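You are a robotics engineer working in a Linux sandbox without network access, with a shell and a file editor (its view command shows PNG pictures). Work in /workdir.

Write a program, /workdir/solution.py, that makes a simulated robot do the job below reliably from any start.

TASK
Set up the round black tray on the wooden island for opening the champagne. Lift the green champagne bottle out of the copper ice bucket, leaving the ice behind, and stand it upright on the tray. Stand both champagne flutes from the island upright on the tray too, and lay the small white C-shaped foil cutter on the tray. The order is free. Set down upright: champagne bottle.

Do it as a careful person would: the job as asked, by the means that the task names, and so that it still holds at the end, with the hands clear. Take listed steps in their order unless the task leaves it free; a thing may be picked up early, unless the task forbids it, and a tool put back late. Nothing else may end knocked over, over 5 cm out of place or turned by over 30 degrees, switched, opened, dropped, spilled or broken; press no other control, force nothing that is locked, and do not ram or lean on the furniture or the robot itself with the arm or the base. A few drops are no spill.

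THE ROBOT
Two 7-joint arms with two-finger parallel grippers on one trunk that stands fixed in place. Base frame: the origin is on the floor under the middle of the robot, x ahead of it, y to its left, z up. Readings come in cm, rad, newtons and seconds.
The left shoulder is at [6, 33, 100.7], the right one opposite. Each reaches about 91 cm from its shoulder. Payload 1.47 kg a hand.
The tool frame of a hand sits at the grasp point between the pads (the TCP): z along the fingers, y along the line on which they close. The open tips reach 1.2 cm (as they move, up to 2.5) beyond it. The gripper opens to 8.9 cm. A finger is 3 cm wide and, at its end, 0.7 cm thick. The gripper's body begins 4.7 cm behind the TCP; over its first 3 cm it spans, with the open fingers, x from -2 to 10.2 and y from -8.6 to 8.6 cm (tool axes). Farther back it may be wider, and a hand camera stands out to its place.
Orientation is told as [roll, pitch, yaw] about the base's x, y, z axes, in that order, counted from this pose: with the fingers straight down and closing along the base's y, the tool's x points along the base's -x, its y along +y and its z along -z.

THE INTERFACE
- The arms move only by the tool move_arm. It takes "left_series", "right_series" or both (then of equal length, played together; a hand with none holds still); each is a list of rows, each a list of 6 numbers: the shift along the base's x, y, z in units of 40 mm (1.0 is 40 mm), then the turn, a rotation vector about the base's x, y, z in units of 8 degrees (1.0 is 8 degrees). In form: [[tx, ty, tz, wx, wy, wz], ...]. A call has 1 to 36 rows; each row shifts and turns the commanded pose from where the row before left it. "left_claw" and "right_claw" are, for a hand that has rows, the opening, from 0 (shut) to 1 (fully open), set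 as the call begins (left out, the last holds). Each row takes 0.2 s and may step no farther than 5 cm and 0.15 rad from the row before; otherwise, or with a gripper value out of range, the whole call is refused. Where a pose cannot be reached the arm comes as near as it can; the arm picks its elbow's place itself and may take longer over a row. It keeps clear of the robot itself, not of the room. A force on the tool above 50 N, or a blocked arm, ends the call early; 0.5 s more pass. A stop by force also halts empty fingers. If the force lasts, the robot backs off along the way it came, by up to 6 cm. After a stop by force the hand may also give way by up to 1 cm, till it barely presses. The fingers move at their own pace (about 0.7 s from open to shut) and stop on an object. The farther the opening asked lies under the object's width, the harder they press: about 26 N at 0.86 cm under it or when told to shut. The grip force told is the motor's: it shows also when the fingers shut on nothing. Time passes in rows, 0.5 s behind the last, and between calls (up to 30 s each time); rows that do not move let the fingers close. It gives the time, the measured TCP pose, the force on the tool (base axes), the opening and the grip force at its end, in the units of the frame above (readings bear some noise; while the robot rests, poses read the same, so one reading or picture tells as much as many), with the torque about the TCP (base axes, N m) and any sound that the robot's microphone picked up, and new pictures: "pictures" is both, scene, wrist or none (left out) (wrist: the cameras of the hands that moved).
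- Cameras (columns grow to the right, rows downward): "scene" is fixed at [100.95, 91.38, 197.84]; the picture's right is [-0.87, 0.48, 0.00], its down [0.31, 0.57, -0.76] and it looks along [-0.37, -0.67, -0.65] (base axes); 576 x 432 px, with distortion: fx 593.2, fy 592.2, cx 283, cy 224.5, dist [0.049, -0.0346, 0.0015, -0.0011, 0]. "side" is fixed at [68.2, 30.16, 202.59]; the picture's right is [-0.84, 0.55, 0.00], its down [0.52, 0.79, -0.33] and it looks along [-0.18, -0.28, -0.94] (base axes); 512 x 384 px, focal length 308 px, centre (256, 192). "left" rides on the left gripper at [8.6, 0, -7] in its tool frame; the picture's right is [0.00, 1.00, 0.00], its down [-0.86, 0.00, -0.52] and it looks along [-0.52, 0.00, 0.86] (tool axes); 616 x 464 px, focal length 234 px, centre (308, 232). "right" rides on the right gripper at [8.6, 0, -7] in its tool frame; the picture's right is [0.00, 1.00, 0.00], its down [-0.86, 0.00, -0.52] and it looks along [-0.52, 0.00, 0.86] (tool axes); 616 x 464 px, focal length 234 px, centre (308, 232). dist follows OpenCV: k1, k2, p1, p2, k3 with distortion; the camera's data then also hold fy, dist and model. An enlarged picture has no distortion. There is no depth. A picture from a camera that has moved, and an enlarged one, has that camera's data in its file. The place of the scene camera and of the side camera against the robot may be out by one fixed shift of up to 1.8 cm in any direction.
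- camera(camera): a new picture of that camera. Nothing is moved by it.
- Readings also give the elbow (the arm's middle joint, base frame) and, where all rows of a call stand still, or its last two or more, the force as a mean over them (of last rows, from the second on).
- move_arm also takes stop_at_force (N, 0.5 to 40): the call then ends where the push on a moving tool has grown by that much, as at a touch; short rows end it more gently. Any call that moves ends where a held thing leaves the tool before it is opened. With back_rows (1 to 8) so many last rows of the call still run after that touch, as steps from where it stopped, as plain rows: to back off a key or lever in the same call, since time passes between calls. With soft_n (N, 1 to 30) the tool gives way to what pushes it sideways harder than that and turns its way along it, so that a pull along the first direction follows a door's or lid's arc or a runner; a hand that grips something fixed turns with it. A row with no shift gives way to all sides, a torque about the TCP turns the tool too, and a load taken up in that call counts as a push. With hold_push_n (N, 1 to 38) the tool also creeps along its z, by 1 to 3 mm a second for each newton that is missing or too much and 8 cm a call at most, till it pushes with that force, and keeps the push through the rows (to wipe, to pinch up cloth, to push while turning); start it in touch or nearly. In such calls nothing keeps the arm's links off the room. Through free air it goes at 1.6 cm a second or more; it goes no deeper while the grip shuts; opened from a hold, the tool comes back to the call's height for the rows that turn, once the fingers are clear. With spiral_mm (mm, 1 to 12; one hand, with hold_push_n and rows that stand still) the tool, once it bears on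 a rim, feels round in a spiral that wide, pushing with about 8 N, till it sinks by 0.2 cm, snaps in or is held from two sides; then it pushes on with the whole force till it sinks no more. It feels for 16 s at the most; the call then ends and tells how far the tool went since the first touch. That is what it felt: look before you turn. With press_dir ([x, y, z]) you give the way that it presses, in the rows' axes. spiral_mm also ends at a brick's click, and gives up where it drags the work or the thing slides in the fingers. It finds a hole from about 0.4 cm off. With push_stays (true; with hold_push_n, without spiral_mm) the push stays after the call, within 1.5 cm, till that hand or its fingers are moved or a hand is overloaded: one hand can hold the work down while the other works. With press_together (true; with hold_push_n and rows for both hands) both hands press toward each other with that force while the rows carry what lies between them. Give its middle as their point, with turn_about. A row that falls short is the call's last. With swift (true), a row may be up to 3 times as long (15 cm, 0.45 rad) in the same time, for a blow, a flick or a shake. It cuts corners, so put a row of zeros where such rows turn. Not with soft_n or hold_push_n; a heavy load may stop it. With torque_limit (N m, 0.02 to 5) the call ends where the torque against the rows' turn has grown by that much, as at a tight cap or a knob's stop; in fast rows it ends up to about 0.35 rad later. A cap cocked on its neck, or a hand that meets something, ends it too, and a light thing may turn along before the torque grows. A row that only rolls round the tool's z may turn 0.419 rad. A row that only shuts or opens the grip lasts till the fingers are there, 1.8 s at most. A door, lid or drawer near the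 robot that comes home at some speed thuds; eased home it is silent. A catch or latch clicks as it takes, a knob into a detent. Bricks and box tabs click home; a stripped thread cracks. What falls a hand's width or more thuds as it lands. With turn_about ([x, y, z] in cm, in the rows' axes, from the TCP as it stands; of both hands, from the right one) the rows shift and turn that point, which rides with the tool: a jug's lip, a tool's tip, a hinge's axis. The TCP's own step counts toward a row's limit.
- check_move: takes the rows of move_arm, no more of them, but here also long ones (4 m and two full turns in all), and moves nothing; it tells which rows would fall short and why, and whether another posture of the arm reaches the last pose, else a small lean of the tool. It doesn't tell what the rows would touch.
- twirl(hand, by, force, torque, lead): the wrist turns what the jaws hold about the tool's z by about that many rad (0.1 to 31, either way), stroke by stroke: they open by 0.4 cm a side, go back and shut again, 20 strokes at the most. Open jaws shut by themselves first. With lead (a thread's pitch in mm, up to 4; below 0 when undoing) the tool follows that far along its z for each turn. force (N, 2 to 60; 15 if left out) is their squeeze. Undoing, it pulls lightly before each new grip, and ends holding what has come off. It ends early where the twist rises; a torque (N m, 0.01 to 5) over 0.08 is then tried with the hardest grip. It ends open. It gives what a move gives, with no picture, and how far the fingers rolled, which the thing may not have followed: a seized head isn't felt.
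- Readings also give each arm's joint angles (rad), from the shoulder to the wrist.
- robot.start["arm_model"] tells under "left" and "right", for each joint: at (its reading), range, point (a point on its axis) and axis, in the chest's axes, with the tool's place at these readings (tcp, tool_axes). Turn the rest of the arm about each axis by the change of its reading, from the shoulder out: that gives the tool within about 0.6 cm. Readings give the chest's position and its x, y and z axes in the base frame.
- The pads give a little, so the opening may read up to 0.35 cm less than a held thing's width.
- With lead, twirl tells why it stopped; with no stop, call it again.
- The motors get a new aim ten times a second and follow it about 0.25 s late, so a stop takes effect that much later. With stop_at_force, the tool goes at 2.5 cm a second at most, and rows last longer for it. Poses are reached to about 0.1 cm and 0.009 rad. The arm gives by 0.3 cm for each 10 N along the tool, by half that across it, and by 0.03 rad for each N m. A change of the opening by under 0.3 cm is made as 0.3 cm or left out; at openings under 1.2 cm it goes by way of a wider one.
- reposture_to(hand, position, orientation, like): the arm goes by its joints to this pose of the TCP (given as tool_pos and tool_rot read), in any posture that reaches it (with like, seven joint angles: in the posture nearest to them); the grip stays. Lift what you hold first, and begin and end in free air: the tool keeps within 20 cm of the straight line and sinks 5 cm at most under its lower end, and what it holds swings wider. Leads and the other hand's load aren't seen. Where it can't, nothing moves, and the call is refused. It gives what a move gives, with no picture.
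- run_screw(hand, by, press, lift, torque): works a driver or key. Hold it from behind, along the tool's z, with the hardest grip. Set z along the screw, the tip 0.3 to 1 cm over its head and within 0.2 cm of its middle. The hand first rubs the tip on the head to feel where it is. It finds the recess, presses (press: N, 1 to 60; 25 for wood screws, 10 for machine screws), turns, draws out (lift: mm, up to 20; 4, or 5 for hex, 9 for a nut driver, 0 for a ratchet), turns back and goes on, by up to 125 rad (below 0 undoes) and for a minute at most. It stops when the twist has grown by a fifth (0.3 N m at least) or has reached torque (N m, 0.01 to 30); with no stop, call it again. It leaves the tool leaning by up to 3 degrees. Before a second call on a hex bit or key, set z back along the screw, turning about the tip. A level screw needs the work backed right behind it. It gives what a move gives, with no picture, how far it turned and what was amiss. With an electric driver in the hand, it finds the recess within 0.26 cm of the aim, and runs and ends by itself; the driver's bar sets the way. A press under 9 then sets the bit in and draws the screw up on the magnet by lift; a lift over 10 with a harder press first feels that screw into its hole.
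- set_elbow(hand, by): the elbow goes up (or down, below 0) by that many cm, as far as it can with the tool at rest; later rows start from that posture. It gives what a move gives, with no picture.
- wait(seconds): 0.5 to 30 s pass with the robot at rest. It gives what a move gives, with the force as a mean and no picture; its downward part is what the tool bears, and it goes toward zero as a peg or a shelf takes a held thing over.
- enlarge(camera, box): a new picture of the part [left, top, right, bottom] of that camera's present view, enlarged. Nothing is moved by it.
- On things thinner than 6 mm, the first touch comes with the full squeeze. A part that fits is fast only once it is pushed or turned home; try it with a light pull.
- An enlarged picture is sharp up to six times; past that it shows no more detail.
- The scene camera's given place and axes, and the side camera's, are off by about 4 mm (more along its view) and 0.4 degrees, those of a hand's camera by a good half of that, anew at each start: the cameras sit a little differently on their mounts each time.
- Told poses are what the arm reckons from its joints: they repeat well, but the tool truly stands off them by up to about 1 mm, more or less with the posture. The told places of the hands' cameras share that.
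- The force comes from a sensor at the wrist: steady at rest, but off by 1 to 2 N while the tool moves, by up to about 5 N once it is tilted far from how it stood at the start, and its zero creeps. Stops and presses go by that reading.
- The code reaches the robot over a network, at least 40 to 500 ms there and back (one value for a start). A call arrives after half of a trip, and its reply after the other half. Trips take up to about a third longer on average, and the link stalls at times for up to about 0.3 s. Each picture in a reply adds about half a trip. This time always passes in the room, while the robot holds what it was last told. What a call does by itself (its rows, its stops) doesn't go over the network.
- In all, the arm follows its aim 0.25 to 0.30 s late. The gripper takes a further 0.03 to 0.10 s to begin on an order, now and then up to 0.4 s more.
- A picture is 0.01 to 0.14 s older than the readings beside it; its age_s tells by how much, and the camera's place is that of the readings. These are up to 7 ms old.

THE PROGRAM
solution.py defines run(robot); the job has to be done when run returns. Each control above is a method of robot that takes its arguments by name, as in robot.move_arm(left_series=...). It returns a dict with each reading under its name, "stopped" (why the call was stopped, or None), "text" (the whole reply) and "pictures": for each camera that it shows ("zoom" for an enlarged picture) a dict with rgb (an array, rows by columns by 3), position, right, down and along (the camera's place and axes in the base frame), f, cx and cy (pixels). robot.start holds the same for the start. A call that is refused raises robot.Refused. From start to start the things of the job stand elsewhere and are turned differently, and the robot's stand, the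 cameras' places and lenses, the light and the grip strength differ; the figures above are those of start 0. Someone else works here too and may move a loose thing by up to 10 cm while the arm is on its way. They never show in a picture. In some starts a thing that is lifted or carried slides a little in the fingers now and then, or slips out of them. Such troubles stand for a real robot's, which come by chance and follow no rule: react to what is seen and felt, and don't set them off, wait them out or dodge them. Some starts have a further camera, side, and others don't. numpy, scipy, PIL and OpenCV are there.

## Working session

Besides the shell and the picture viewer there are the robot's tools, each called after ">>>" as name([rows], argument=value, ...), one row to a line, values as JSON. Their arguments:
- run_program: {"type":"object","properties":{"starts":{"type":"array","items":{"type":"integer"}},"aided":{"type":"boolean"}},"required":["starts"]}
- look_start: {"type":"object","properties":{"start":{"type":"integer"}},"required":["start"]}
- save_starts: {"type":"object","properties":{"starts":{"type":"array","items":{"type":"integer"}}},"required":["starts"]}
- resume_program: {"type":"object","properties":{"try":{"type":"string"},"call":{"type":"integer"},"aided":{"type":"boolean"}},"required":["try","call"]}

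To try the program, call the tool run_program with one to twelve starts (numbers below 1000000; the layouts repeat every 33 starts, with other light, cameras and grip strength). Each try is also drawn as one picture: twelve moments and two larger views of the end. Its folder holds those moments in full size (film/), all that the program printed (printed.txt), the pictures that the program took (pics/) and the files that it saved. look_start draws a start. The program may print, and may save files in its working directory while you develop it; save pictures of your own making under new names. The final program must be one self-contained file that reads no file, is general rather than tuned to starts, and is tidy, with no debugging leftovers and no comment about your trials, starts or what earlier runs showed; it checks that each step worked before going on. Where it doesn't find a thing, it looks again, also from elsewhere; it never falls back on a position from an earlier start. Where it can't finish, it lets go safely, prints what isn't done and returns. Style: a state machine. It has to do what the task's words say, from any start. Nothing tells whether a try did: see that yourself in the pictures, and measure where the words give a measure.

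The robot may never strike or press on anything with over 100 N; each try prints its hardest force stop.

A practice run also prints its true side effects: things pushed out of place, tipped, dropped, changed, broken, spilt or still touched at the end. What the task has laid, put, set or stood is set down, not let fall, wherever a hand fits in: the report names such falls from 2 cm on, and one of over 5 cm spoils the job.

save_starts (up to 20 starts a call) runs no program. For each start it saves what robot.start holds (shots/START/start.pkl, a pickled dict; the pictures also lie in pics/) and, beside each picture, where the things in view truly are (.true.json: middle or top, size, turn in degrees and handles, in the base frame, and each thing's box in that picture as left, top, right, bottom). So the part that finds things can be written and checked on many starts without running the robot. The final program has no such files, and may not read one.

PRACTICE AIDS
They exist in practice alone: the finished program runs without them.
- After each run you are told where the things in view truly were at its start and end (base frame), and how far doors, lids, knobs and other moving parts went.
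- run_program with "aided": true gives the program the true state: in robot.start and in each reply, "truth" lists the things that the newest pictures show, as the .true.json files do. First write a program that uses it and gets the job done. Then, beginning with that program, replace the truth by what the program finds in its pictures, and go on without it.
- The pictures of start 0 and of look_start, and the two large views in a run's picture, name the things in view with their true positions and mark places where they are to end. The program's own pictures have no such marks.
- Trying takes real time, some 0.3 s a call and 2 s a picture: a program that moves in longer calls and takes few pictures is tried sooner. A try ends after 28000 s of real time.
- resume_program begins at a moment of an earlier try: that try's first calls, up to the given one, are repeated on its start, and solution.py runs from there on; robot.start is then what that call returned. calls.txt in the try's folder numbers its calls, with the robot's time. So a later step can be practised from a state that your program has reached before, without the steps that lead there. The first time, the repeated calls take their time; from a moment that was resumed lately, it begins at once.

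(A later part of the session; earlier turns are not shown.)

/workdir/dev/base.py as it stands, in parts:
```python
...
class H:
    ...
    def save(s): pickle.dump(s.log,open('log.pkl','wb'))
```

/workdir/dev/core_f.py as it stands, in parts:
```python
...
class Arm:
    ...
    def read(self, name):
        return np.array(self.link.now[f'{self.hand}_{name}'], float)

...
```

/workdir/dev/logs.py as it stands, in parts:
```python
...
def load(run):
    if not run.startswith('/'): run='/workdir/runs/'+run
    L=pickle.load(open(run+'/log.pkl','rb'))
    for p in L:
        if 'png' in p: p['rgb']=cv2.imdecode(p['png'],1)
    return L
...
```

>>> run_program(starts=[135,136,137,138,139,140,141,142,143,144,145,146])

```text
start 135: the program ran to its end; ended at 242 s after 156 calls; force stops 0; side effects: none; picture: runs/041_start135/film.png
truly, at the start (base frame, cm): champagne bottle middle [57.1, -44.0, 112.0], turned 90.0 degrees; round tray middle [69.0, -5.0, 89.2], turned 90.0 degrees; foil cutter middle [60.8, 31.2, 88.6], turned -84.0 degrees; champagne flute middle [59.2, 21.2, 102.3], turned -85.0 degrees; champagne flute middle [76.0, 25.8, 102.3], turned -118.0 degrees; right bucket ring handle middle [58.0, -32.2, 103.3], turned to 0.1 degrees (shut 0.0, open 150.0); foil hood middle [57.6, -43.9, 127.3], turned 90.0 degrees; ice cube middle [56.0, -37.8, 94.8], turned -169.0 degrees; ice cube middle [52.9, -40.1, 94.8], turned -169.0 degrees; foil cutter jaw middle [57.8, 31.3, 88.6], turned to -0.0 degrees (shut 0.0, open 22.0)
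truly, at the end (base frame, cm): champagne bottle middle [66.0, -14.9, 103.4], turned 116.0 degrees; round tray middle [69.0, -5.0, 89.2], turned 90.0 degrees; foil cutter middle [58.9, -1.6, 89.0], turned 25.0 degrees; champagne flute middle [78.4, -6.3, 102.7], turned -126.0 degrees; champagne flute middle [72.5, 4.5, 102.7], turned -134.0 degrees; foil hood middle [66.4, -14.6, 118.7], turned 116.0 degrees; right bucket ring handle middle [58.0, -32.2, 103.3], turned to 0.1 degrees (shut 0.0, open 150.0)
truly, parts that move: right bucket ring handle turns from 0 (shut) to 150 (open) degrees: 0.1 at the start, 0.1 to 0.1 on the way, 0.1 at the end; foil cutter jaw turns from 0 (shut) to 22 (open) degrees: -0 at the start, -0 to -0 on the way, -0 at the end; left bucket ring handle turns from 0 (shut) to 150 (open) degrees: -0.1 at the start, -0.1 to -0.1 on the way, -0.1 at the end; right island drawer slides from 0 (shut) to 330 (open) mm: 0 at the start, 0 to 0 on the way, 0 at the end
The tray is set up.

start 136: the program ran to its end; ended at 220 s after 148 calls; force stops 0; side effects: none; picture: runs/041_start136/film.png
truly, at the start (base frame, cm): champagne bottle middle [57.0, -39.0, 112.0], turned 90.0 degrees; round tray middle [69.0, 0.0, 89.2], turned 90.0 degrees; foil cutter middle [47.2, 5.8, 88.6], turned -1.0 degrees; champagne flute middle [52.8, 34.5, 102.3], turned -99.0 degrees; champagne flute middle [67.4, 23.9, 102.3], turned 101.0 degrees; foil cutter jaw middle [46.8, 2.8, 88.6], turned to -0.0 degrees (shut 0.0, open 22.0); foil hood middle [57.6, -38.9, 127.3], turned 90.0 degrees; right bucket ring handle middle [58.0, -27.2, 103.3], turned to 0.1 degrees (shut 0.0, open 150.0)
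truly, at the end (base frame, cm): champagne bottle middle [67.0, -9.2, 103.4], turned 66.0 degrees; round tray middle [69.0, 0.0, 89.2], turned 90.0 degrees; foil cutter middle [59.2, 3.4, 89.0], turned 0.0 degrees; champagne flute middle [71.3, 9.9, 102.7], turned -130.0 degrees; champagne flute middle [77.2, 2.0, 102.7], turned 69.0 degrees; right bucket ring handle middle [58.0, -27.2, 103.3], turned to 0.1 degrees (shut 0.0, open 150.0); foil hood middle [67.5, -9.3, 118.7], turned 66.0 degrees
truly, parts that move: foil cutter jaw turns from 0 (shut) to 22 (open) degrees: -0 at the start, -0 to -0 on the way, -0 at the end; right bucket ring handle turns from 0 (shut) to 150 (open) degrees: 0.1 at the start, 0.1 to 0.1 on the way, 0.1 at the end; left bucket ring handle turns from 0 (shut) to 150 (open) degrees: -0.1 at the start, -0.1 to -0.1 on the way, -0.1 at the end; right island drawer slides from 0 (shut) to 330 (open) mm: 0 at the start, 0 to 0 on the way, 0 at the end
The tray is set up.

start 137: the program ran to its end; ended at 274 s after 168 calls; force stops 0; side effects: none; picture: runs/041_start137/film.png
truly, at the start (base frame, cm): champagne bottle middle [57.1, -44.0, 112.0], turned 90.0 degrees; round tray middle [69.0, -5.0, 89.2], turned 90.0 degrees; foil cutter middle [49.8, 9.3, 88.6], turned 90.0 degrees; champagne flute middle [51.2, 35.0, 102.3], turned -89.0 degrees; champagne flute middle [66.7, 33.9, 102.3], turned -133.0 degrees; right bucket ring handle middle [58.0, -32.2, 103.3], turned to 0.1 degrees (shut 0.0, open 150.0); foil hood middle [57.6, -43.9, 127.3], turned 90.0 degrees; ice cube middle [56.0, -37.8, 94.8], turned -169.0 degrees; copper ice bucket middle [57.2, -44.3, 99.3], turned 86.0 degrees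; ice cube middle [51.0, -44.1, 93.6], turned 99.0 degrees; foil cutter jaw middle [52.8, 8.9, 88.6], turned to -0.0 degrees (shut 0.0, open 22.0); ice cube middle [60.4, -38.7, 94.4], turned 155.0 degrees
truly, at the end (base frame, cm): champagne bottle middle [66.3, -14.0, 103.4], turned 105.0 degrees; round tray middle [69.0, -5.0, 89.2], turned 90.0 degrees; foil cutter middle [58.3, -2.3, 89.0], turned 78.0 degrees; champagne flute middle [78.5, -5.6, 102.7], turned -129.0 degrees; champagne flute middle [71.7, 5.2, 102.7], turned -158.0 degrees; foil hood middle [66.7, -13.8, 118.7], turned 105.0 degrees; right bucket ring handle middle [58.0, -32.2, 103.3], turned to 0.1 degrees (shut 0.0, open 150.0)
truly, parts that move: right bucket ring handle turns from 0 (shut) to 150 (open) degrees: 0.1 at the start, 0.1 to 0.1 on the way, 0.1 at the end; foil cutter jaw turns from 0 (shut) to 22 (open) degrees: -0 at the start, -0 to -0 on the way, -0 at the end; left bucket ring handle turns from 0 (shut) to 150 (open) degrees: -0.1 at the start, -0.1 to -0.1 on the way, -0.1 at the end
The tray is set up.

start 138: the program ran to its end; ended at 260 s after 165 calls; force stops 0; side effects: none; picture: runs/041_start138/film.png
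truly, at the start (base frame, cm): champagne bottle middle [57.1, -39.0, 112.0], turned 90.0 degrees; round tray middle [69.0, 0.0, 89.2], turned 90.0 degrees; foil cutter middle [51.4, 36.9, 88.6], turned -1.0 degrees; champagne flute middle [63.6, 39.1, 102.3], turned -15.0 degrees; champagne flute middle [78.1, 30.9, 102.3], turned -138.0 degrees; right bucket ring handle middle [58.0, -27.2, 103.3], turned to 0.1 degrees (shut 0.0, open 150.0); foil hood middle [57.6, -38.9, 127.3], turned 90.0 degrees; ice cube middle [56.0, -32.8, 94.8], turned -169.0 degrees; foil cutter jaw middle [51.0, 33.9, 88.6], turned to -0.0 degrees (shut 0.0, open 22.0); copper ice bucket middle [57.2, -39.3, 99.3], turned 86.0 degrees; ice cube middle [52.1, -42.7, 94.8], turned -170.0 degrees
truly, at the end (base frame, cm): champagne bottle middle [66.7, -9.8, 103.4], turned 63.0 degrees; round tray middle [69.0, 0.0, 89.2], turned 90.0 degrees; foil cutter middle [58.7, 3.3, 89.0], turned -7.0 degrees; champagne flute middle [78.3, -0.5, 102.7], turned -72.0 degrees; champagne flute middle [71.4, 9.6, 102.7], turned -156.0 degrees; foil hood middle [67.2, -9.9, 118.7], turned 63.0 degrees; right bucket ring handle middle [58.0, -27.2, 103.3], turned to 0.1 degrees (shut 0.0, open 150.0); left bucket ring handle middle [56.3, -51.5, 103.3], turned to -0.1 degrees (shut 0.0, open 150.0)
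truly, parts that move: right bucket ring handle turns from 0 (shut) to 150 (open) degrees: 0.1 at the start, 0.1 to 0.1 on the way, 0.1 at the end; foil cutter jaw turns from 0 (shut) to 22 (open) degrees: -0 at the start, -0 to -0 on the way, -0 at the end; left bucket ring handle turns from 0 (shut) to 150 (open) degrees: -0.1 at the start, -0.1 to -0.1 on the way, -0.1 at the end; right island drawer slides from 0 (shut) to 330 (open) mm: 0 at the start, 0 to 0 on the way, 0 at the end
The tray is set up.

start 139: the program ran to its end; ended at 292 s after 157 calls; force stops 0; side effects: none; picture: runs/041_start139/film.png
truly, at the start (base frame, cm): champagne bottle middle [52.1, -39.0, 112.0], turned 90.0 degrees; round tray middle [64.0, 0.0, 89.2], turned 90.0 degrees; foil cutter middle [42.9, 29.6, 88.6], turned -84.0 degrees; champagne flute middle [57.4, 25.8, 102.3], turned 113.0 degrees; champagne flute middle [77.2, 31.5, 102.3], turned 141.0 degrees; right bucket ring handle middle [53.1, -27.2, 103.3], turned to 0.1 degrees (shut 0.0, open 150.0); foil hood middle [52.6, -38.9, 127.3], turned 90.0 degrees; ice cube middle [51.1, -32.8, 94.8], turned -168.0 degrees
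truly, at the end (base frame, cm): champagne bottle middle [57.6, -8.3, 103.4], turned 126.0 degrees; round tray middle [64.0, 0.0, 89.2], turned 90.0 degrees; foil cutter middle [54.6, 4.1, 89.0], turned 39.0 degrees; champagne flute middle [73.2, -1.2, 102.7], turned 68.0 degrees; champagne flute middle [66.5, 9.3, 102.7], turned 121.0 degrees; foil hood middle [58.0, -8.0, 118.7], turned 126.0 degrees; right bucket ring handle middle [53.1, -27.2, 103.3], turned to 0.1 degrees (shut 0.0, open 150.0); left bucket ring handle middle [51.4, -51.4, 103.3], turned to -0.1 degrees (shut 0.0, open 150.0); copper ice bucket middle [52.2, -39.3, 99.3], turned 86.0 degrees; ice cube middle [47.9, -35.1, 94.8], turned -168.0 degrees
truly, parts that move: right bucket ring handle turns from 0 (shut) to 150 (open) degrees: 0.1 at the start, 0.1 to 0.1 on the way, 0.1 at the end; left bucket ring handle turns from 0 (shut) to 150 (open) degrees: -0.1 at the start, -0.1 to -0.1 on the way, -0.1 at the end; foil cutter jaw turns from 0 (shut) to 22 (open) degrees: -0 at the start, -0 to -0 on the way, -0 at the end; right island drawer slides from 0 (shut) to 330 (open) mm: 0 at the start, 0 to 0 on the way, 0 at the end
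The tray is set up.

start 140: the program ran to its end; ended at 258 s after 178 calls; force stops 0; side effects: none; picture: runs/041_start140/film.png
truly, at the start (base frame, cm): champagne bottle middle [62.1, -39.0, 112.0], turned 90.0 degrees; round tray middle [74.0, 0.0, 89.2], turned 90.0 degrees; foil cutter middle [52.5, 24.7, 88.6], turned -15.0 degrees; champagne flute middle [60.9, 40.8, 102.3], turned 80.0 degrees; champagne flute middle [83.9, 27.7, 102.3], turned 31.0 degrees; foil hood middle [62.6, -38.9, 127.3], turned 90.0 degrees
truly, at the end (base frame, cm): champagne bottle middle [72.6, -9.2, 103.4], turned 73.0 degrees; round tray middle [74.0, 0.0, 89.2], turned 90.0 degrees; foil cutter middle [63.9, 1.5, 89.0], turned 81.0 degrees; champagne flute middle [76.4, 9.9, 102.7], turned 36.0 degrees; champagne flute middle [83.9, 0.2, 102.7], turned -23.0 degrees; right bucket ring handle middle [63.1, -27.2, 103.3], turned to 0.1 degrees (shut 0.0, open 150.0); foil hood middle [73.1, -9.2, 118.7], turned 73.0 degrees
truly, parts that move: right bucket ring handle turns from 0 (shut) to 150 (open) degrees: 0.1 at the start, 0.1 to 0.1 on the way, 0.1 at the end; left bucket ring handle turns from 0 (shut) to 150 (open) degrees: -0.1 at the start, -0.1 to -0.1 on the way, -0.1 at the end; foil cutter jaw turns from 0 (shut) to 22 (open) degrees: -0 at the start, -0 to -0 on the way, -0 at the end; right island drawer slides from 0 (shut) to 330 (open) mm: 0 at the start, 0 to 0 on the way, 0 at the end
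The tray is set up.

start 141: the program ran to its end; ended at 292 s after 215 calls; force stops 0; side effects: none; picture: runs/041_start141/film.png
truly, at the start (base frame, cm): champagne bottle middle [57.1, -44.0, 112.0], turned 90.0 degrees; round tray middle [69.0, -5.0, 89.2], turned 90.0 degrees; foil cutter middle [62.1, 27.8, 88.6], turned -53.0 degrees; champagne flute middle [51.2, 22.8, 102.3], turned -61.0 degrees; champagne flute middle [73.4, 33.5, 102.3], turned 50.0 degrees; right bucket ring handle middle [58.0, -32.2, 103.3], turned to 0.1 degrees (shut 0.0, open 150.0); foil hood middle [57.6, -43.9, 127.3], turned 90.0 degrees
truly, at the end (base frame, cm): champagne bottle middle [66.3, -14.0, 103.4], turned 115.0 degrees; round tray middle [69.0, -5.0, 89.2], turned 90.0 degrees; foil cutter middle [61.8, -2.2, 89.0], turned -125.0 degrees; champagne flute middle [78.4, -5.2, 102.7], turned -100.0 degrees; champagne flute middle [71.9, 5.0, 102.7], turned 25.0 degrees; foil hood middle [66.7, -13.7, 118.7], turned 115.0 degrees; right bucket ring handle middle [58.0, -32.2, 103.3], turned to 0.1 degrees (shut 0.0, open 150.0)
truly, parts that move: right bucket ring handle turns from 0 (shut) to 150 (open) degrees: 0.1 at the start, 0.1 to 0.1 on the way, 0.1 at the end; left bucket ring handle turns from 0 (shut) to 150 (open) degrees: -0.1 at the start, -0.1 to -0.1 on the way, -0.1 at the end; right island drawer slides from 0 (shut) to 330 (open) mm: 0 at the start, 0 to 0 on the way, 0 at the end; foil cutter jaw turns from 0 (shut) to 22 (open) degrees: -0 at the start, -0 to -0 on the way, -0 at the end
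Trouble in carry: stopped in row 7 (left hand): the held thing left the tool; the commanded pose is now the measured one
Trouble in carry: stopped in row 6 (left hand): the held thing left the tool; the commanded pose is now the measured one
Trouble in set_down: stopped in row 17 (left hand): the held thing left the tool; the commanded pose is now the measured one
The tray is set up.

start 142: the program ran to its end; ended at 336 s after 235 calls; force stops 0; side effects: none; picture: runs/041_start142/film.png
truly, at the start (base frame, cm): champagne bottle middle [52.1, -44.0, 112.0], turned 90.0 degrees; round tray middle [64.0, -5.0, 89.2], turned 90.0 degrees; foil cutter middle [56.4, 21.7, 88.6], turned 137.0 degrees; champagne flute middle [57.3, 31.7, 102.3], turned -129.0 degrees; champagne flute middle [89.8, 16.4, 102.3], turned -109.0 degrees; right bucket ring handle middle [53.0, -32.2, 103.3], turned to 0.1 degrees (shut 0.0, open 150.0); foil hood middle [52.6, -43.9, 127.3], turned 90.0 degrees
truly, at the end (base frame, cm): champagne bottle middle [61.1, -14.6, 103.4], turned 119.0 degrees; round tray middle [64.0, -5.0, 89.2], turned 90.0 degrees; foil cutter middle [55.0, -3.4, 89.0], turned 169.0 degrees; champagne flute middle [73.6, -6.4, 102.7], turned -175.0 degrees; champagne flute middle [67.4, 4.3, 102.7], turned -122.0 degrees; foil hood middle [61.5, -14.3, 118.7], turned 119.0 degrees; right bucket ring handle middle [53.0, -32.2, 103.3], turned to 0.1 degrees (shut 0.0, open 150.0); copper ice bucket middle [52.2, -44.3, 99.3], turned 86.0 degrees
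truly, parts that move: right bucket ring handle turns from 0 (shut) to 150 (open) degrees: 0.1 at the start, 0.1 to 0.1 on the way, 0.1 at the end; left bucket ring handle turns from 0 (shut) to 150 (open) degrees: -0.1 at the start, -0.1 to -0.1 on the way, -0.1 at the end; foil cutter jaw turns from 0 (shut) to 22 (open) degrees: -0 at the start, -0 to -0 on the way, -0 at the end
Trouble in lift: stopped in row 9 (left hand): the held thing left the tool; the commanded pose is now the measured one
The tray is set up.

start 143: the program ran to its end; ended at 276 s after 164 calls; force stops 0; side effects: none; picture: runs/041_start143/film.png
truly, at the start (base frame, cm): champagne bottle middle [37.1, -59.0, 112.0], turned 90.0 degrees; round tray middle [49.0, -20.0, 89.2], turned 90.0 degrees; foil cutter middle [33.9, 2.3, 88.6], turned -102.0 degrees; champagne flute middle [31.6, 16.9, 102.3], turned -99.0 degrees; champagne flute middle [70.5, 15.2, 102.3], turned -36.0 degrees; right bucket ring handle middle [38.0, -47.2, 103.3], turned to 0.1 degrees (shut 0.0, open 150.0); foil hood middle [37.6, -58.9, 127.3], turned 90.0 degrees; ice cube middle [36.0, -52.8, 94.8], turned -169.0 degrees; foil cutter jaw middle [31.1, 3.4, 88.6], turned to -0.0 degrees (shut 0.0, open 22.0); ice cube middle [32.9, -55.1, 94.8], turned -169.0 degrees; ice cube middle [40.4, -53.7, 94.4], turned 155.0 degrees; copper ice bucket middle [37.2, -59.3, 99.3], turned 86.0 degrees; ice cube middle [31.0, -59.1, 93.6], turned 99.0 degrees
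truly, at the end (base frame, cm): champagne bottle middle [43.8, -27.6, 103.4], turned 87.0 degrees; round tray middle [49.0, -20.0, 89.2], turned 90.0 degrees; foil cutter middle [41.4, -12.9, 89.0], turned -24.0 degrees; champagne flute middle [57.9, -23.7, 102.7], turned -133.0 degrees; champagne flute middle [55.3, -11.8, 102.7], turned -63.0 degrees; foil hood middle [44.3, -27.5, 118.7], turned 87.0 degrees; right bucket ring handle middle [38.0, -47.2, 103.3], turned to 0.1 degrees (shut 0.0, open 150.0)
truly, parts that move: right bucket ring handle turns from 0 (shut) to 150 (open) degrees: 0.1 at the start, 0.1 to 0.1 on the way, 0.1 at the end; foil cutter jaw turns from 0 (shut) to 22 (open) degrees: -0 at the start, -0 to -0 on the way, -0 at the end; left bucket ring handle turns from 0 (shut) to 150 (open) degrees: -0.1 at the start, -0.1 to -0.1 on the way, -0.1 at the end
The tray is set up.

start 144: the program ran to its end; ended at 235 s after 164 calls; force stops 0; side effects: none; picture: runs/041_start144/film.png
truly, at the start (base frame, cm): champagne bottle middle [57.1, -44.0, 112.0], turned 90.0 degrees; round tray middle [69.0, -5.0, 89.2], turned 90.0 degrees; foil cutter middle [47.5, 8.7, 88.6], turned 72.0 degrees; champagne flute middle [67.2, 34.4, 102.3], turned 170.0 degrees; champagne flute middle [94.7, 24.8, 102.3], turned -127.0 degrees; right bucket ring handle middle [58.1, -32.2, 103.3], turned to 0.1 degrees (shut 0.0, open 150.0); foil hood middle [57.6, -43.9, 127.3], turned 90.0 degrees; ice cube middle [56.1, -37.8, 94.8], turned -168.0 degrees; ice cube middle [51.0, -44.1, 93.6], turned 99.0 degrees; copper ice bucket middle [57.2, -44.3, 99.3], turned 86.0 degrees; ice cube middle [60.4, -38.7, 94.4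], turned 155.0 degrees; foil cutter jaw middle [50.2, 7.4, 88.6], turned to -0.0 degrees (shut 0.0, open 22.0); ice cube middle [52.1, -47.7, 94.8], turned -170.0 degrees
truly, at the end (base frame, cm): champagne bottle middle [66.4, -14.5, 103.4], turned 71.0 degrees; round tray middle [69.0, -5.0, 89.2], turned 90.0 degrees; foil cutter middle [58.1, -2.2, 89.0], turned 78.0 degrees; champagne flute middle [78.0, -5.4, 102.7], turned 123.0 degrees; champagne flute middle [71.5, 5.2, 102.7], turned -155.0 degrees; foil hood middle [66.8, -14.5, 118.7], turned 71.0 degrees; right bucket ring handle middle [58.1, -32.2, 103.3], turned to 0.1 degrees (shut 0.0, open 150.0)
truly, parts that move: right bucket ring handle turns from 0 (shut) to 150 (open) degrees: 0.1 at the start, 0.1 to 0.1 on the way, 0.1 at the end; foil cutter jaw turns from 0 (shut) to 22 (open) degrees: -0 at the start, -0 to -0 on the way, -0 at the end; left bucket ring handle turns from 0 (shut) to 150 (open) degrees: -0.1 at the start, -0.1 to -0.1 on the way, -0.1 at the end; right island drawer slides from 0 (shut) to 330 (open) mm: 0 at the start, 0 to 0 on the way, 0 at the end
The tray is set up.

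start 145: the program ran to its end; ended at 254 s after 173 calls; force stops 0; side effects: none; picture: runs/041_start145/film.png
truly, at the start (base frame, cm): champagne bottle middle [62.1, -34.0, 112.0], turned 90.0 degrees; round tray middle [74.0, 5.0, 89.2], turned 90.0 degrees; foil cutter middle [56.9, 27.3, 88.6], turned -170.0 degrees; champagne flute middle [53.8, 35.1, 102.3], turned -93.0 degrees; champagne flute middle [71.6, 44.6, 102.3], turned 107.0 degrees; foil hood middle [62.6, -33.9, 127.3], turned 90.0 degrees; right bucket ring handle middle [63.0, -22.2, 103.3], turned to 0.1 degrees (shut 0.0, open 150.0); ice cube middle [61.0, -27.8, 94.8], turned -169.0 degrees; ice cube middle [56.0, -34.1, 93.6], turned 99.0 degrees; copper ice bucket middle [62.2, -34.3, 99.3], turned 86.0 degrees; ice cube middle [57.1, -37.7, 94.8], turned -170.0 degrees; ice cube middle [65.4, -28.7, 94.4], turned 155.0 degrees; ice cube middle [60.5, -36.8, 94.8], turned -170.0 degrees
truly, at the end (base frame, cm): champagne bottle middle [72.3, -4.7, 103.4], turned 70.0 degrees; round tray middle [74.0, 5.0, 89.2], turned 90.0 degrees; foil cutter middle [64.1, 5.1, 89.0], turned 172.0 degrees; champagne flute middle [83.8, 7.2, 102.7], turned -122.0 degrees; champagne flute middle [75.3, 15.2, 102.7], turned 84.0 degrees; right bucket ring handle middle [63.0, -22.2, 103.3], turned to 0.1 degrees (shut 0.0, open 150.0); left bucket ring handle middle [61.3, -46.5, 103.3], turned to -0.1 degrees (shut 0.0, open 150.0)
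truly, parts that move: right bucket ring handle turns from 0 (shut) to 150 (open) degrees: 0.1 at the start, 0.1 to 0.1 on the way, 0.1 at the end; left bucket ring handle turns from 0 (shut) to 150 (open) degrees: -0.1 at the start, -0.1 to -0.1 on the way, -0.1 at the end; foil cutter jaw turns from 0 (shut) to 22 (open) degrees: -0 at the start, -0 to -0 on the way, -0 at the end; right island drawer slides from 0 (shut) to 330 (open) mm: 0 at the start, 0 to 0 on the way, 0 at the end
The tray is set up.

start 146: the program ran to its end; ended at 225 s after 158 calls; force stops 0; side effects: none; picture: runs/041_start146/film.png
truly, at the start (base frame, cm): champagne bottle middle [57.1, -49.0, 112.0], turned 90.0 degrees; round tray middle [69.0, -10.0, 89.2], turned 90.0 degrees; foil cutter middle [47.3, 25.6, 88.6], turned -113.0 degrees; champagne flute middle [73.9, 31.5, 102.3], turned 10.0 degrees; champagne flute middle [59.7, 16.8, 102.3], turned -104.0 degrees; foil cutter jaw middle [44.8, 27.1, 88.5], turned to -0.0 degrees (shut 0.0, open 22.0); right bucket ring handle middle [58.0, -37.2, 103.3], turned to 0.1 degrees (shut 0.0, open 150.0)
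truly, at the end (base frame, cm): champagne bottle middle [65.9, -19.6, 103.4], turned 120.0 degrees; round tray middle [69.0, -10.0, 89.2], turned 90.0 degrees; foil cutter middle [60.5, -7.9, 89.0], turned -159.0 degrees; champagne flute middle [72.7, -1.2, 102.7], turned -16.0 degrees; champagne flute middle [78.6, -12.2, 102.7], turned -145.0 degrees; foil hood middle [66.2, -19.2, 118.7], turned 120.0 degrees; right bucket ring handle middle [58.0, -37.2, 103.3], turned to 0.1 degrees (shut 0.0, open 150.0)
truly, parts that move: foil cutter jaw turns from 0 (shut) to 22 (open) degrees: -0 at the start, -0 to -0 on the way, -0 at the end; right bucket ring handle turns from 0 (shut) to 150 (open) degrees: 0.1 at the start, 0.1 to 0.1 on the way, 0.1 at the end; left bucket ring handle turns from 0 (shut) to 150 (open) degrees: -0.1 at the start, -0.1 to -0.1 on the way, -0.1 at the end; right island drawer slides from 0 (shut) to 330 (open) mm: 0 at the start, 0 to 0 on the way, 0 at the end
The tray is set up.
```

```bash
cd /workdir && python3 - <<'E'
import json,glob,os
import numpy as np
# TCP track from the wrist cameras' data: low, close-to-the-work pictures only
def tcp(d):
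    r,dn,a=[np.array(d[k]) for k in ('right','down','along')]
    x=-0.86*dn-0.52*a; z=-0.52*dn+0.86*a
    return np.array(d['position'])-8.6*x+7*z, z
for s in (141,142):
    print('==',s)
    for f in sorted(glob.glob(f'runs/041_start{s}/pics/*_left.json')):
        p,z=tcp(json.load(open(f)))
        if p[2]<122: print(os.path.basename(f)[:3],np.round(p,1).tolist(),'C' if z[2]<-0.95 else 'F',end=' | ')
    print()
print()
# right-hand pictures near the bottle, per try
for d in sorted(glob.glob('runs/038_start*'))+sorted(glob.glob('runs/041_start*')):
    zs=[]
    for f in sorted(glob.glob(d+'/pics/*_right.json')):
        p,z=tcp(json.load(open(f)))
        if abs(z[2])<0.15: zs.append(int(round(p[2])))
    print(d[-3:],zs)
E
```

```text
== 141
062 [46.9, 23.6, 120.5] F | 063 [46.9, 23.6, 120.6] F | 065 [48.1, 23.4, 118.7] F | 067 [49.2, 23.3, 116.5] F | 071 [50.9, 23.3, 113.4] F | 073 [50.9, 23.3, 115.4] F | 076 [50.9, 23.3, 118.4] F | 079 [56.5, 17.8, 118.4] F | 082 [62.2, 12.2, 118.4] F | 084 [67.7, 6.6, 118.4] F | 086 [73.4, 1.1, 118.4] F | 089 [78.2, -5.0, 118.2] F | 095 [75.4, -2.2, 121.4] F | 099 [66.9, 8.5, 121.8] F | 103 [56.8, 25.5, 115.2] C | 106 [60.2, 25.6, 102.2] C | 107 [60.2, 25.6, 102.2] C | 109 [60.5, 25.4, 99.0] C | 111 [60.4, 25.3, 95.3] C | 119 [60.4, 25.4, 102.6] C | 122 [57.3, 21.1, 102.6] C | 123 [57.3, 21.1, 102.6] C | 125 [57.2, 21.1, 98.9] C | 127 [57.2, 21.1, 95.3] C | 134 [57.2, 21.2, 92.7] C | 136 [57.2, 21.2, 94.7] C | 142 [57.8, 16.0, 106.6] C | 144 [59.1, 16.7, 102.2] C | 145 [59.1, 16.7, 102.3] C | 148 [59.1, 16.7, 99.0] C | 150 [59.0, 16.6, 95.4] C | 157 [59.0, 16.7, 92.7] C | 159 [59.0, 16.7, 94.7] C | 165 [59.2, 11.3, 106.6] C | 168 [60.1, 21.4, 112.1] C | 170 [63.2, 30.0, 118.8] F | 172 [69.2, 34.1, 120.6] F | 173 [69.2, 34.1, 120.6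] F | 176 [70.2, 33.9, 118.7] F | 178 [71.4, 33.9, 116.4] F | 181 [73.0, 33.9, 113.4] F | 183 [73.0, 33.9, 115.4] F | 185 [73.1, 33.9, 118.4] F | 189 [72.7, 26.8, 118.4] F | 191 [72.3, 19.5, 118.4] F | 193 [72.0, 12.5, 118.3] F | 195 [71.7, 5.3, 118.3] F | 201 [67.9, 6.9, 121.2] F | 206 [53.1, 9.8, 116.8] C | 208 [56.8, 7.9, 103.5] C | 209 [56.8, 7.9, 103.5] C | 212 [57.4, 8.0, 99.6] C | 214 [57.3, 7.8, 96.2] C | 220 [56.9, 8.0, 95.1] C | 223 [56.9, 8.1, 97.1] C | 226 [55.3, 3.8, 97.0] C | 228 [53.8, -0.4, 97.0] C | 230 [57.2, -2.1, 97.1] C | 236 [57.1, -2.1, 104.8] C | 
== 142
088 [53.2, 31.4, 120.6] F | 089 [53.2, 31.4, 120.6] F | 091 [54.1, 31.5, 118.8] F | 093 [55.3, 31.6, 116.5] F | 097 [56.9, 31.9, 113.5] F | 099 [56.9, 31.9, 115.5] F | 102 [56.9, 31.9, 118.6] F | 105 [59.9, 24.1, 118.7] F | 111 [52.9, 31.4, 121.1] F | 113 [53.2, 31.5, 121.0] F | 114 [53.1, 31.5, 121.0] F | 117 [54.3, 31.7, 118.7] F | 119 [55.5, 31.7, 116.6] F | 122 [57.1, 31.8, 113.5] F | 125 [57.2, 31.8, 115.4] F | 127 [57.1, 31.8, 118.4] F | 130 [60.1, 24.0, 118.4] F | 137 [53.1, 31.4, 121.0] F | 139 [53.0, 31.7, 120.9] F | 140 [53.0, 31.7, 120.9] F | 142 [54.1, 32.0, 118.8] F | 144 [55.4, 32.0, 116.4] F | 148 [57.0, 32.3, 113.4] F | 150 [57.0, 32.3, 115.4] F | 157 [53.5, 32.4, 121.2] F | 158 [53.5, 32.4, 121.2] F | 160 [54.7, 32.5, 118.5] F | 162 [55.9, 32.4, 116.5] F | 165 [57.6, 32.4, 113.4] F | 167 [57.6, 32.4, 115.3] F | 170 [57.6, 32.4, 118.5] F | 173 [60.7, 24.6, 118.5] F | 175 [64.0, 16.9, 118.6] F | 177 [67.1, 9.1, 118.3] F | 179 [71.2, 1.7, 118.3] F | 182 [73.4, -6.1, 118.6] F | 187 [70.7, -3.2, 121.2] F | 191 [62.6, 6.5, 121.4] F | 193 [54.7, 16.1, 121.6] F | 195 [55.5, 21.2, 113.8] C | 197 [58.7, 24.8, 102.3] C | 198 [58.7, 24.8, 102.3] C | 201 [58.3, 24.8, 98.9] C | 203 [58.3, 24.8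, 95.3] C | 210 [58.2, 24.9, 92.6] C | 212 [58.2, 25.0, 94.6] C | 215 [58.0, 16.6, 94.5] C | 217 [56.9, 8.4, 94.6] C | 219 [54.7, 0.3, 94.6] C | 225 [54.6, 0.3, 103.0] C | 228 [64.0, 6.3, 107.9] F | 230 [73.3, 12.2, 112.8] F | 232 [82.5, 18.3, 117.8] F | 233 [82.5, 18.3, 117.8] F | 236 [84.3, 17.7, 116.7] F | 238 [86.5, 17.4, 115.3] F | 241 [89.3, 16.8, 113.2] F | 243 [89.3, 16.8, 115.2] F | 245 [89.3, 16.8, 118.2] F | 249 [82.3, 12.1, 118.2] F | 251 [74.3, 9.2, 118.3] F | 253 [67.1, 4.7, 118.2] F | 258 [60.3, 7.8, 118.5] F | 

123 [123, 123, 122, 121, 121, 137, 137, 137, 137, 137, 114]
124 [123, 123, 122, 121, 122, 125, 123, 123, 122, 121, 121, 137, 137, 137, 137, 137, 137, 114]
125 [123, 123, 122, 121, 121, 137, 137, 137, 137, 137, 114]
126 [123, 123, 122, 121, 122, 137, 137, 137, 137, 137, 115]
127 [123, 123, 122, 121, 121, 137, 137, 137, 137, 137, 114]
128 [123, 123, 122, 121, 121, 137, 137, 137, 136, 137, 114]
129 [123, 123, 122, 121, 121, 137, 137, 137, 137, 137, 114]
130 [123, 123, 122, 121, 121, 136, 137, 137, 137, 137, 114]
131 [123, 123, 122, 121, 121, 137, 137, 137, 137, 137, 114]
132 [123, 123, 122, 121, 121, 137, 137, 137, 137, 137, 114]
133 [123, 123, 122, 121, 121, 137, 137, 137, 137, 137, 114]
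134 [123, 123, 122, 121, 121, 137, 137, 137, 137, 137, 114]
135 [123, 123, 122, 121, 121, 136, 137, 137, 137, 136, 114]
136 [123, 123, 122, 121, 122, 137, 137, 137, 137, 137, 114]
137 [123, 123, 122, 121, 121, 137, 137, 137, 137, 137, 114]
138 [123, 123, 122, 121, 121, 137, 137, 137, 136, 137, 114]
139 [123, 123, 122, 121, 121, 137, 137, 137, 137, 137, 114]
140 [123, 123, 122, 121, 121, 136, 136, 136, 136, 136, 136, 114]
141 [123, 123, 122, 121, 121, 137, 136, 136, 136, 136, 114]
142 [123, 123, 122, 121, 121, 126, 123, 123, 122, 121, 121, 137, 136, 136, 136, 136, 114]
143 [132, 123, 123, 123, 121, 122, 137, 137, 137, 137, 137, 115]
144 [133, 123, 123, 122, 121, 121, 137, 137, 137, 137, 137, 137, 115]
145 [123, 123, 122, 121, 122, 137, 137, 137, 137, 137, 114]
146 [123, 123, 122, 121, 121, 137, 137, 137, 137, 137, 114]
```

View /workdir/runs/041_start142/film.png

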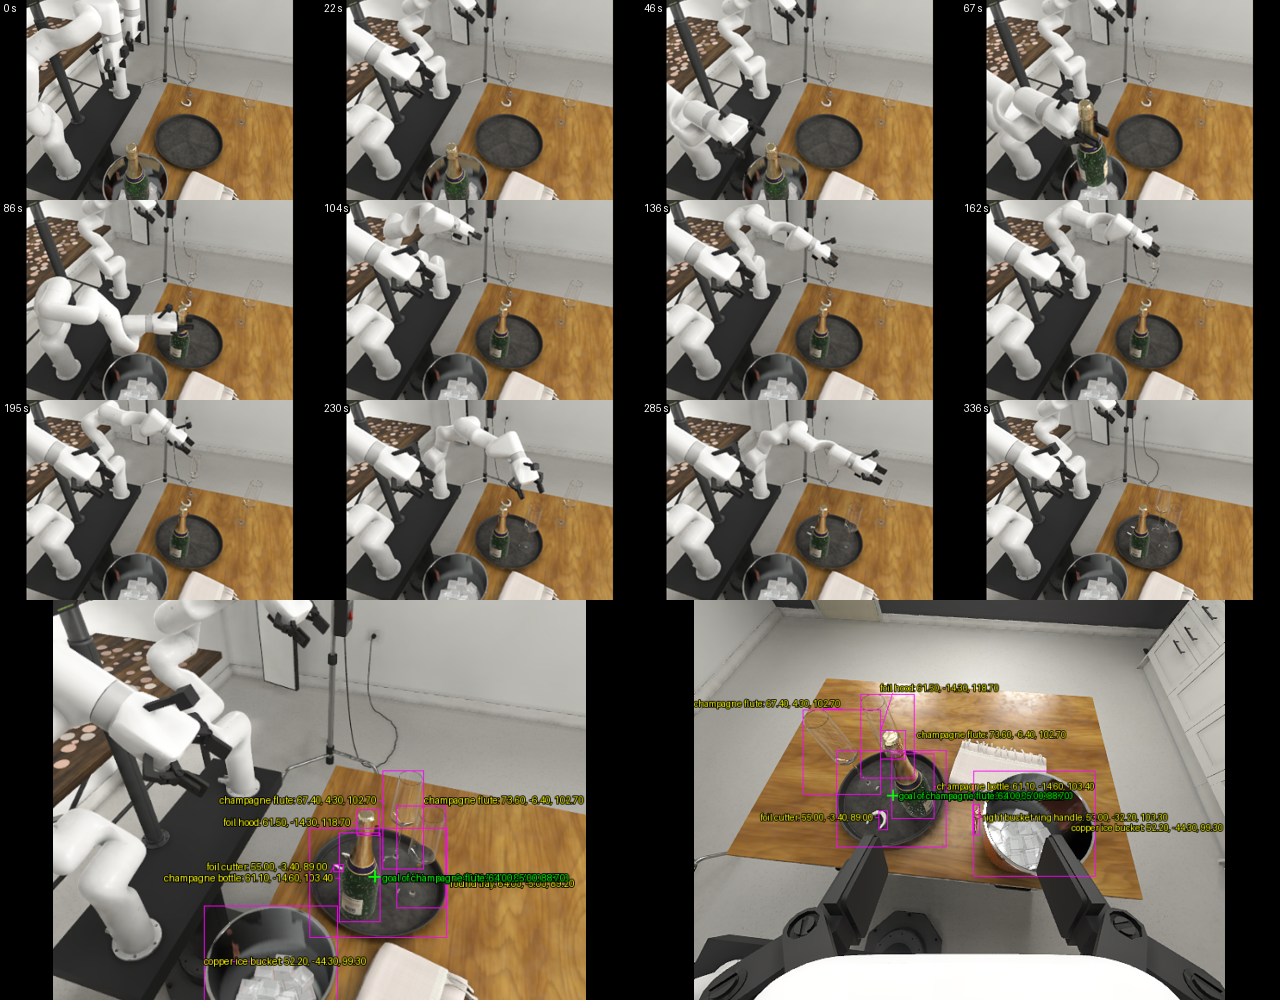

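View /workdir/runs/041_start141/film.png

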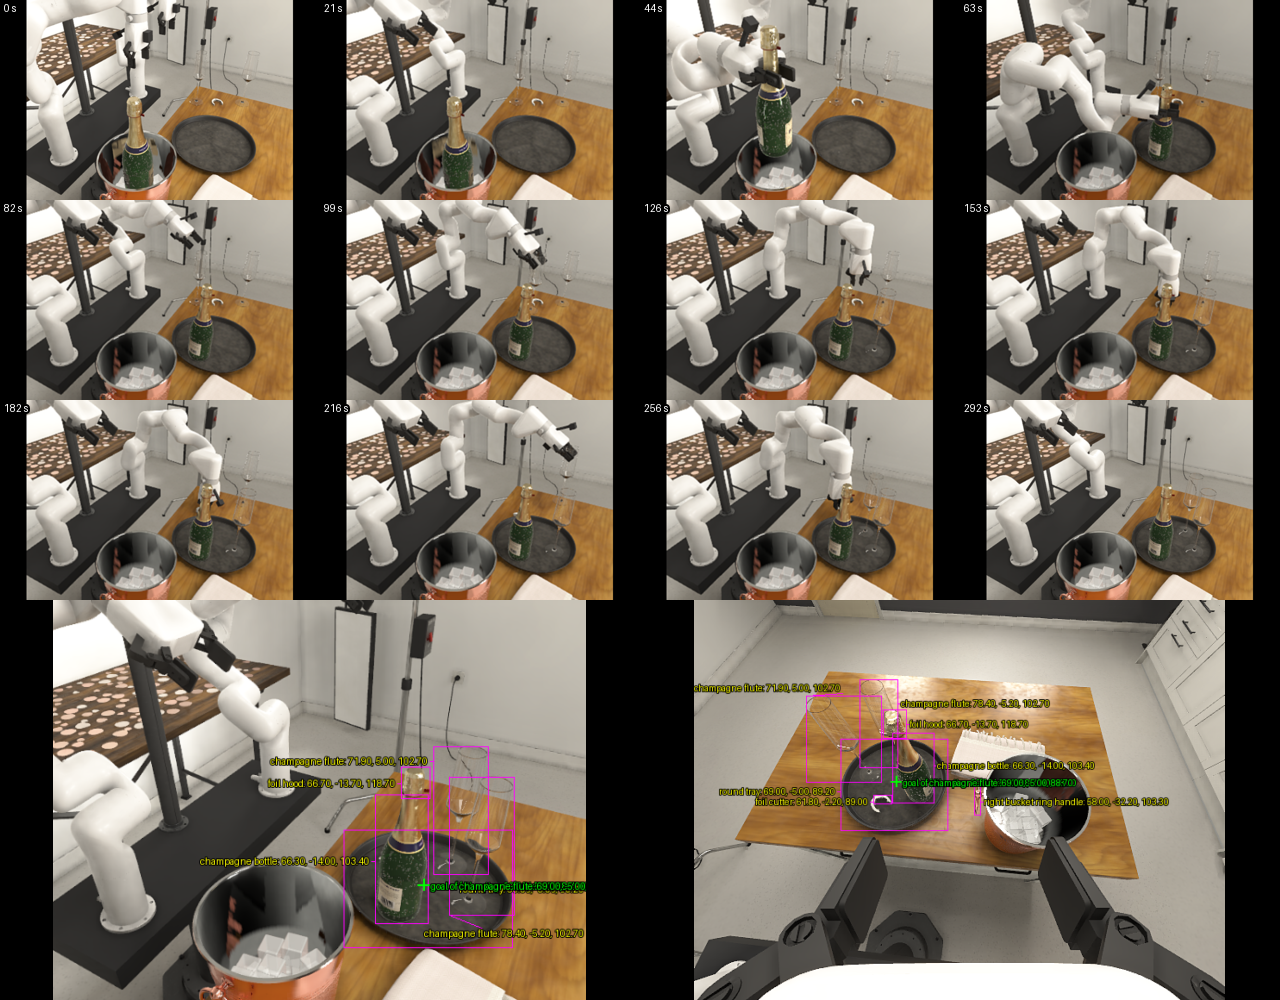

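```bash
cd /workdir && python3 - <<'E'
import json,glob,os
import numpy as np
from PIL import Image, ImageDraw
def tcp(d):
    r,dn,a=[np.array(d[k]) for k in ('right','down','along')]
    x=-0.86*dn-0.52*a; z=-0.52*dn+0.86*a
    return np.array(d['position'])-8.6*x+7*z, z
for d in sorted(glob.glob('runs/038_start*'))+sorted(glob.glob('runs/041_start*')):
    P=[tcp(json.load(open(f))) for f in sorted(glob.glob(d+'/pics/*_left.json'))]
    fl=sum(1 for (p,z),(q,_) in zip(P,P[1:]) if z[2]>-0.95 and 112<p[2]<114.5 and np.hypot(*(q-p)[:2])<0.5 and 1.5<q[2]-p[2]<2.5)
    cu=sum(1 for (p,z),(q,_) in zip(P,P[1:]) if z[2]<-0.95 and 97.5<p[2]<100.5 and 3<p[2]-q[2]<4.3)
    print(d[-3:],'flute lifts',fl,'cutter descents',cu, open(d+'/printed.txt').read().count('left the tool'))
rows=[(141,['111','119','136','142']),(141,['159','165','214','220']),(141,['230','236']),(142,['102','105','130','150'])]
W,H=340,256
im=Image.new('RGB',(4*W,4*H))
for r,(s,ns) in enumerate(rows):
    for c,n in enumerate(ns):
        p=Image.open(f'runs/041_start{s}/pics/{n}_left.png').convert('RGB')
        p=p.crop((138,120,478,376)) if s==141 else p.resize((W,H))
        ImageDraw.Draw(p).text((4,4),f'{s}/{n}',fill=(255,0,0))
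        im.paste(p,(c*W,r*H))
im.save('dev/slips041.png')
E
```

```text
123 flute lifts 2 cutter descents 2 0
124 flute lifts 3 cutter descents 1 0
125 flute lifts 2 cutter descents 1 0
126 flute lifts 2 cutter descents 2 0
127 flute lifts 2 cutter descents 1 0
128 flute lifts 2 cutter descents 2 1
129 flute lifts 2 cutter descents 1 0
130 flute lifts 2 cutter descents 1 0
131 flute lifts 2 cutter descents 1 0
132 flute lifts 2 cutter descents 2 0
133 flute lifts 2 cutter descents 2 1
134 flute lifts 2 cutter descents 3 2
135 flute lifts 2 cutter descents 1 0
136 flute lifts 2 cutter descents 1 0
137 flute lifts 2 cutter descents 1 0
138 flute lifts 2 cutter descents 1 0
139 flute lifts 2 cutter descents 1 0
140 flute lifts 2 cutter descents 2 0
141 flute lifts 2 cutter descents 4 3
142 flute lifts 5 cutter descents 1 1
143 flute lifts 2 cutter descents 1 0
144 flute lifts 2 cutter descents 1 0
145 flute lifts 3 cutter descents 1 0
146 flute lifts 2 cutter descents 1 0
```

View /workdir/dev/slips041.png

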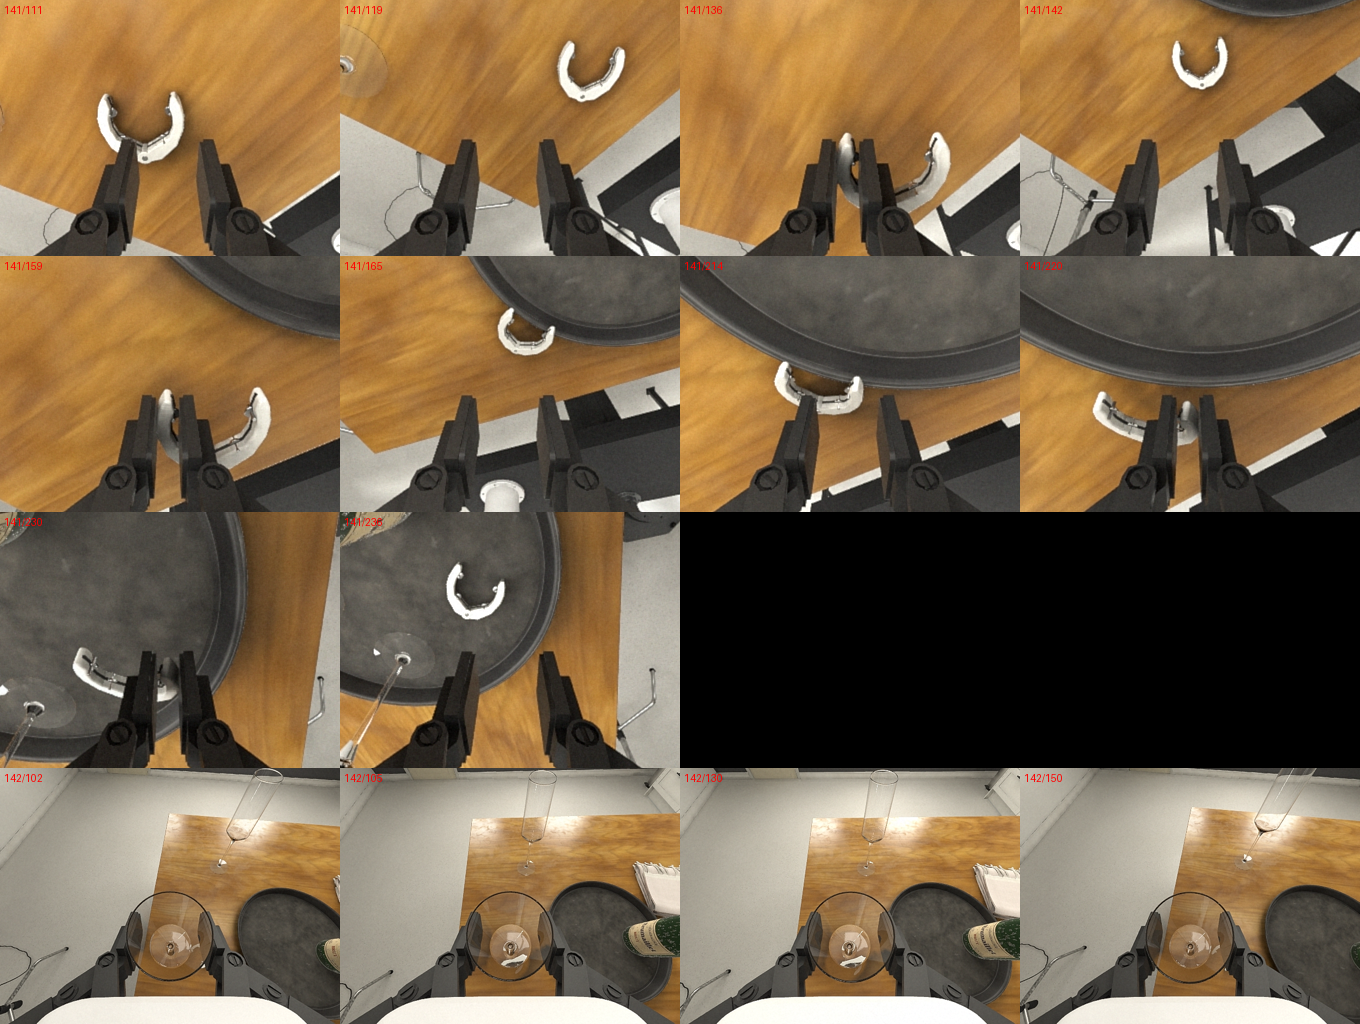

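```bash
cd /workdir && python3 - <<'E'
import json,glob,os
import numpy as np
def tcp(d):
    r,dn,a=[np.array(d[k]) for k in ('right','down','along')]
    x=-0.86*dn-0.52*a; z=-0.52*dn+0.86*a
    return np.array(d['position'])-8.6*x+7*z, z
for d in ('038_start123','038_start126','038_start132','041_start140'):
    print('==',d)
    for f in sorted(glob.glob(f'runs/{d}/pics/*_left.json')):
        p,z=tcp(json.load(open(f)))
        if z[2]<-0.95 and p[2]<108: print(os.path.basename(f)[:3],np.round(p,1).tolist(),end=' | ')
    print()
E
cmp solution.py runs/041_start146/solution.py && echo "final file = tested file"; python3 -c "import ast;ast.parse(open('solution.py').read())" && grep -n -i "open(\|truth\|debug\|aided\|start [0-9]\|trial" solution.py; echo checked
```

```text
== 038_start123
115 [54.6, 36.4, 102.6] | 116 [54.6, 36.3, 102.7] | 118 [54.8, 35.9, 99.3] | 120 [54.9, 36.1, 95.6] | 124 [58.3, 38.2, 102.9] | 126 [61.0, 40.3, 102.8] | 127 [61.0, 40.3, 102.8] | 129 [61.0, 40.3, 99.3] | 131 [61.1, 40.3, 95.7] | 138 [61.1, 40.2, 92.6] | 141 [61.1, 40.2, 94.6] | 144 [61.3, 33.0, 94.6] | 146 [61.4, 25.9, 94.5] | 149 [61.4, 18.7, 94.6] | 151 [61.0, 11.4, 94.6] | 153 [60.3, 4.1, 94.5] | 159 [60.2, 4.2, 102.9] | 
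== 038_start126
072 [57.5, 31.5, 102.4] | 073 [57.5, 31.5, 102.4] | 076 [56.8, 31.6, 98.8] | 078 [57.0, 31.5, 95.3] | 082 [58.2, 29.9, 102.4] | 084 [59.1, 28.3, 102.5] | 086 [59.7, 26.5, 102.4] | 087 [59.6, 26.6, 102.4] | 090 [59.6, 26.2, 98.6] | 092 [59.6, 26.1, 95.1] | 099 [59.5, 26.1, 92.7] | 102 [59.5, 26.1, 94.6] | 105 [59.4, 22.6, 94.8] | 107 [59.2, 19.2, 94.5] | 110 [59.3, 15.7, 94.7] | 112 [59.1, 12.2, 94.6] | 114 [59.0, 8.8, 94.6] | 120 [59.1, 8.9, 103.0] | 
== 038_start132
066 [57.4, 15.0, 104.9] | 069 [54.1, 20.7, 102.6] | 070 [54.1, 20.7, 102.6] | 072 [54.1, 20.3, 98.8] | 074 [54.1, 20.4, 95.3] | 078 [54.0, 20.3, 102.5] | 081 [59.3, 22.0, 103.1] | 083 [61.2, 20.4, 102.5] | 085 [60.2, 21.9, 102.4] | 086 [60.2, 21.9, 102.4] | 089 [60.3, 22.2, 98.7] | 091 [60.0, 22.1, 95.2] | 099 [60.2, 22.2, 92.6] | 101 [60.1, 22.3, 94.6] | 104 [59.4, 17.9, 94.6] | 107 [58.6, 13.5, 94.7] | 109 [58.4, 9.7, 94.6] | 111 [58.4, 6.4, 94.6] | 114 [61.9, 6.1, 94.6] | 120 [61.8, 6.1, 103.0] | 
== 041_start140
066 [54.5, 25.8, 102.0] | 067 [54.5, 25.8, 102.0] | 069 [54.3, 25.8, 98.6] | 072 [54.2, 25.9, 95.2] | 076 [55.5, 23.0, 102.2] | 078 [56.5, 20.2, 102.2] | 080 [57.5, 17.4, 102.3] | 081 [57.5, 17.4, 102.3] | 084 [57.0, 16.2, 98.7] | 086 [57.1, 16.2, 95.1] | 094 [57.1, 16.2, 92.7] | 096 [57.1, 16.1, 94.6] | 100 [57.2, 15.1, 94.7] | 102 [57.4, 13.9, 94.6] | 104 [57.4, 12.8, 94.7] | 107 [57.9, 11.3, 94.7] | 109 [58.9, 9.4, 94.7] | 111 [59.9, 7.4, 94.7] | 114 [61.0, 5.4, 94.7] | 116 [63.1, 2.6, 94.7] | 122 [63.1, 2.6, 103.1] | 126 [61.7, 6.7, 104.4] | 
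final file = tested file
checked
```

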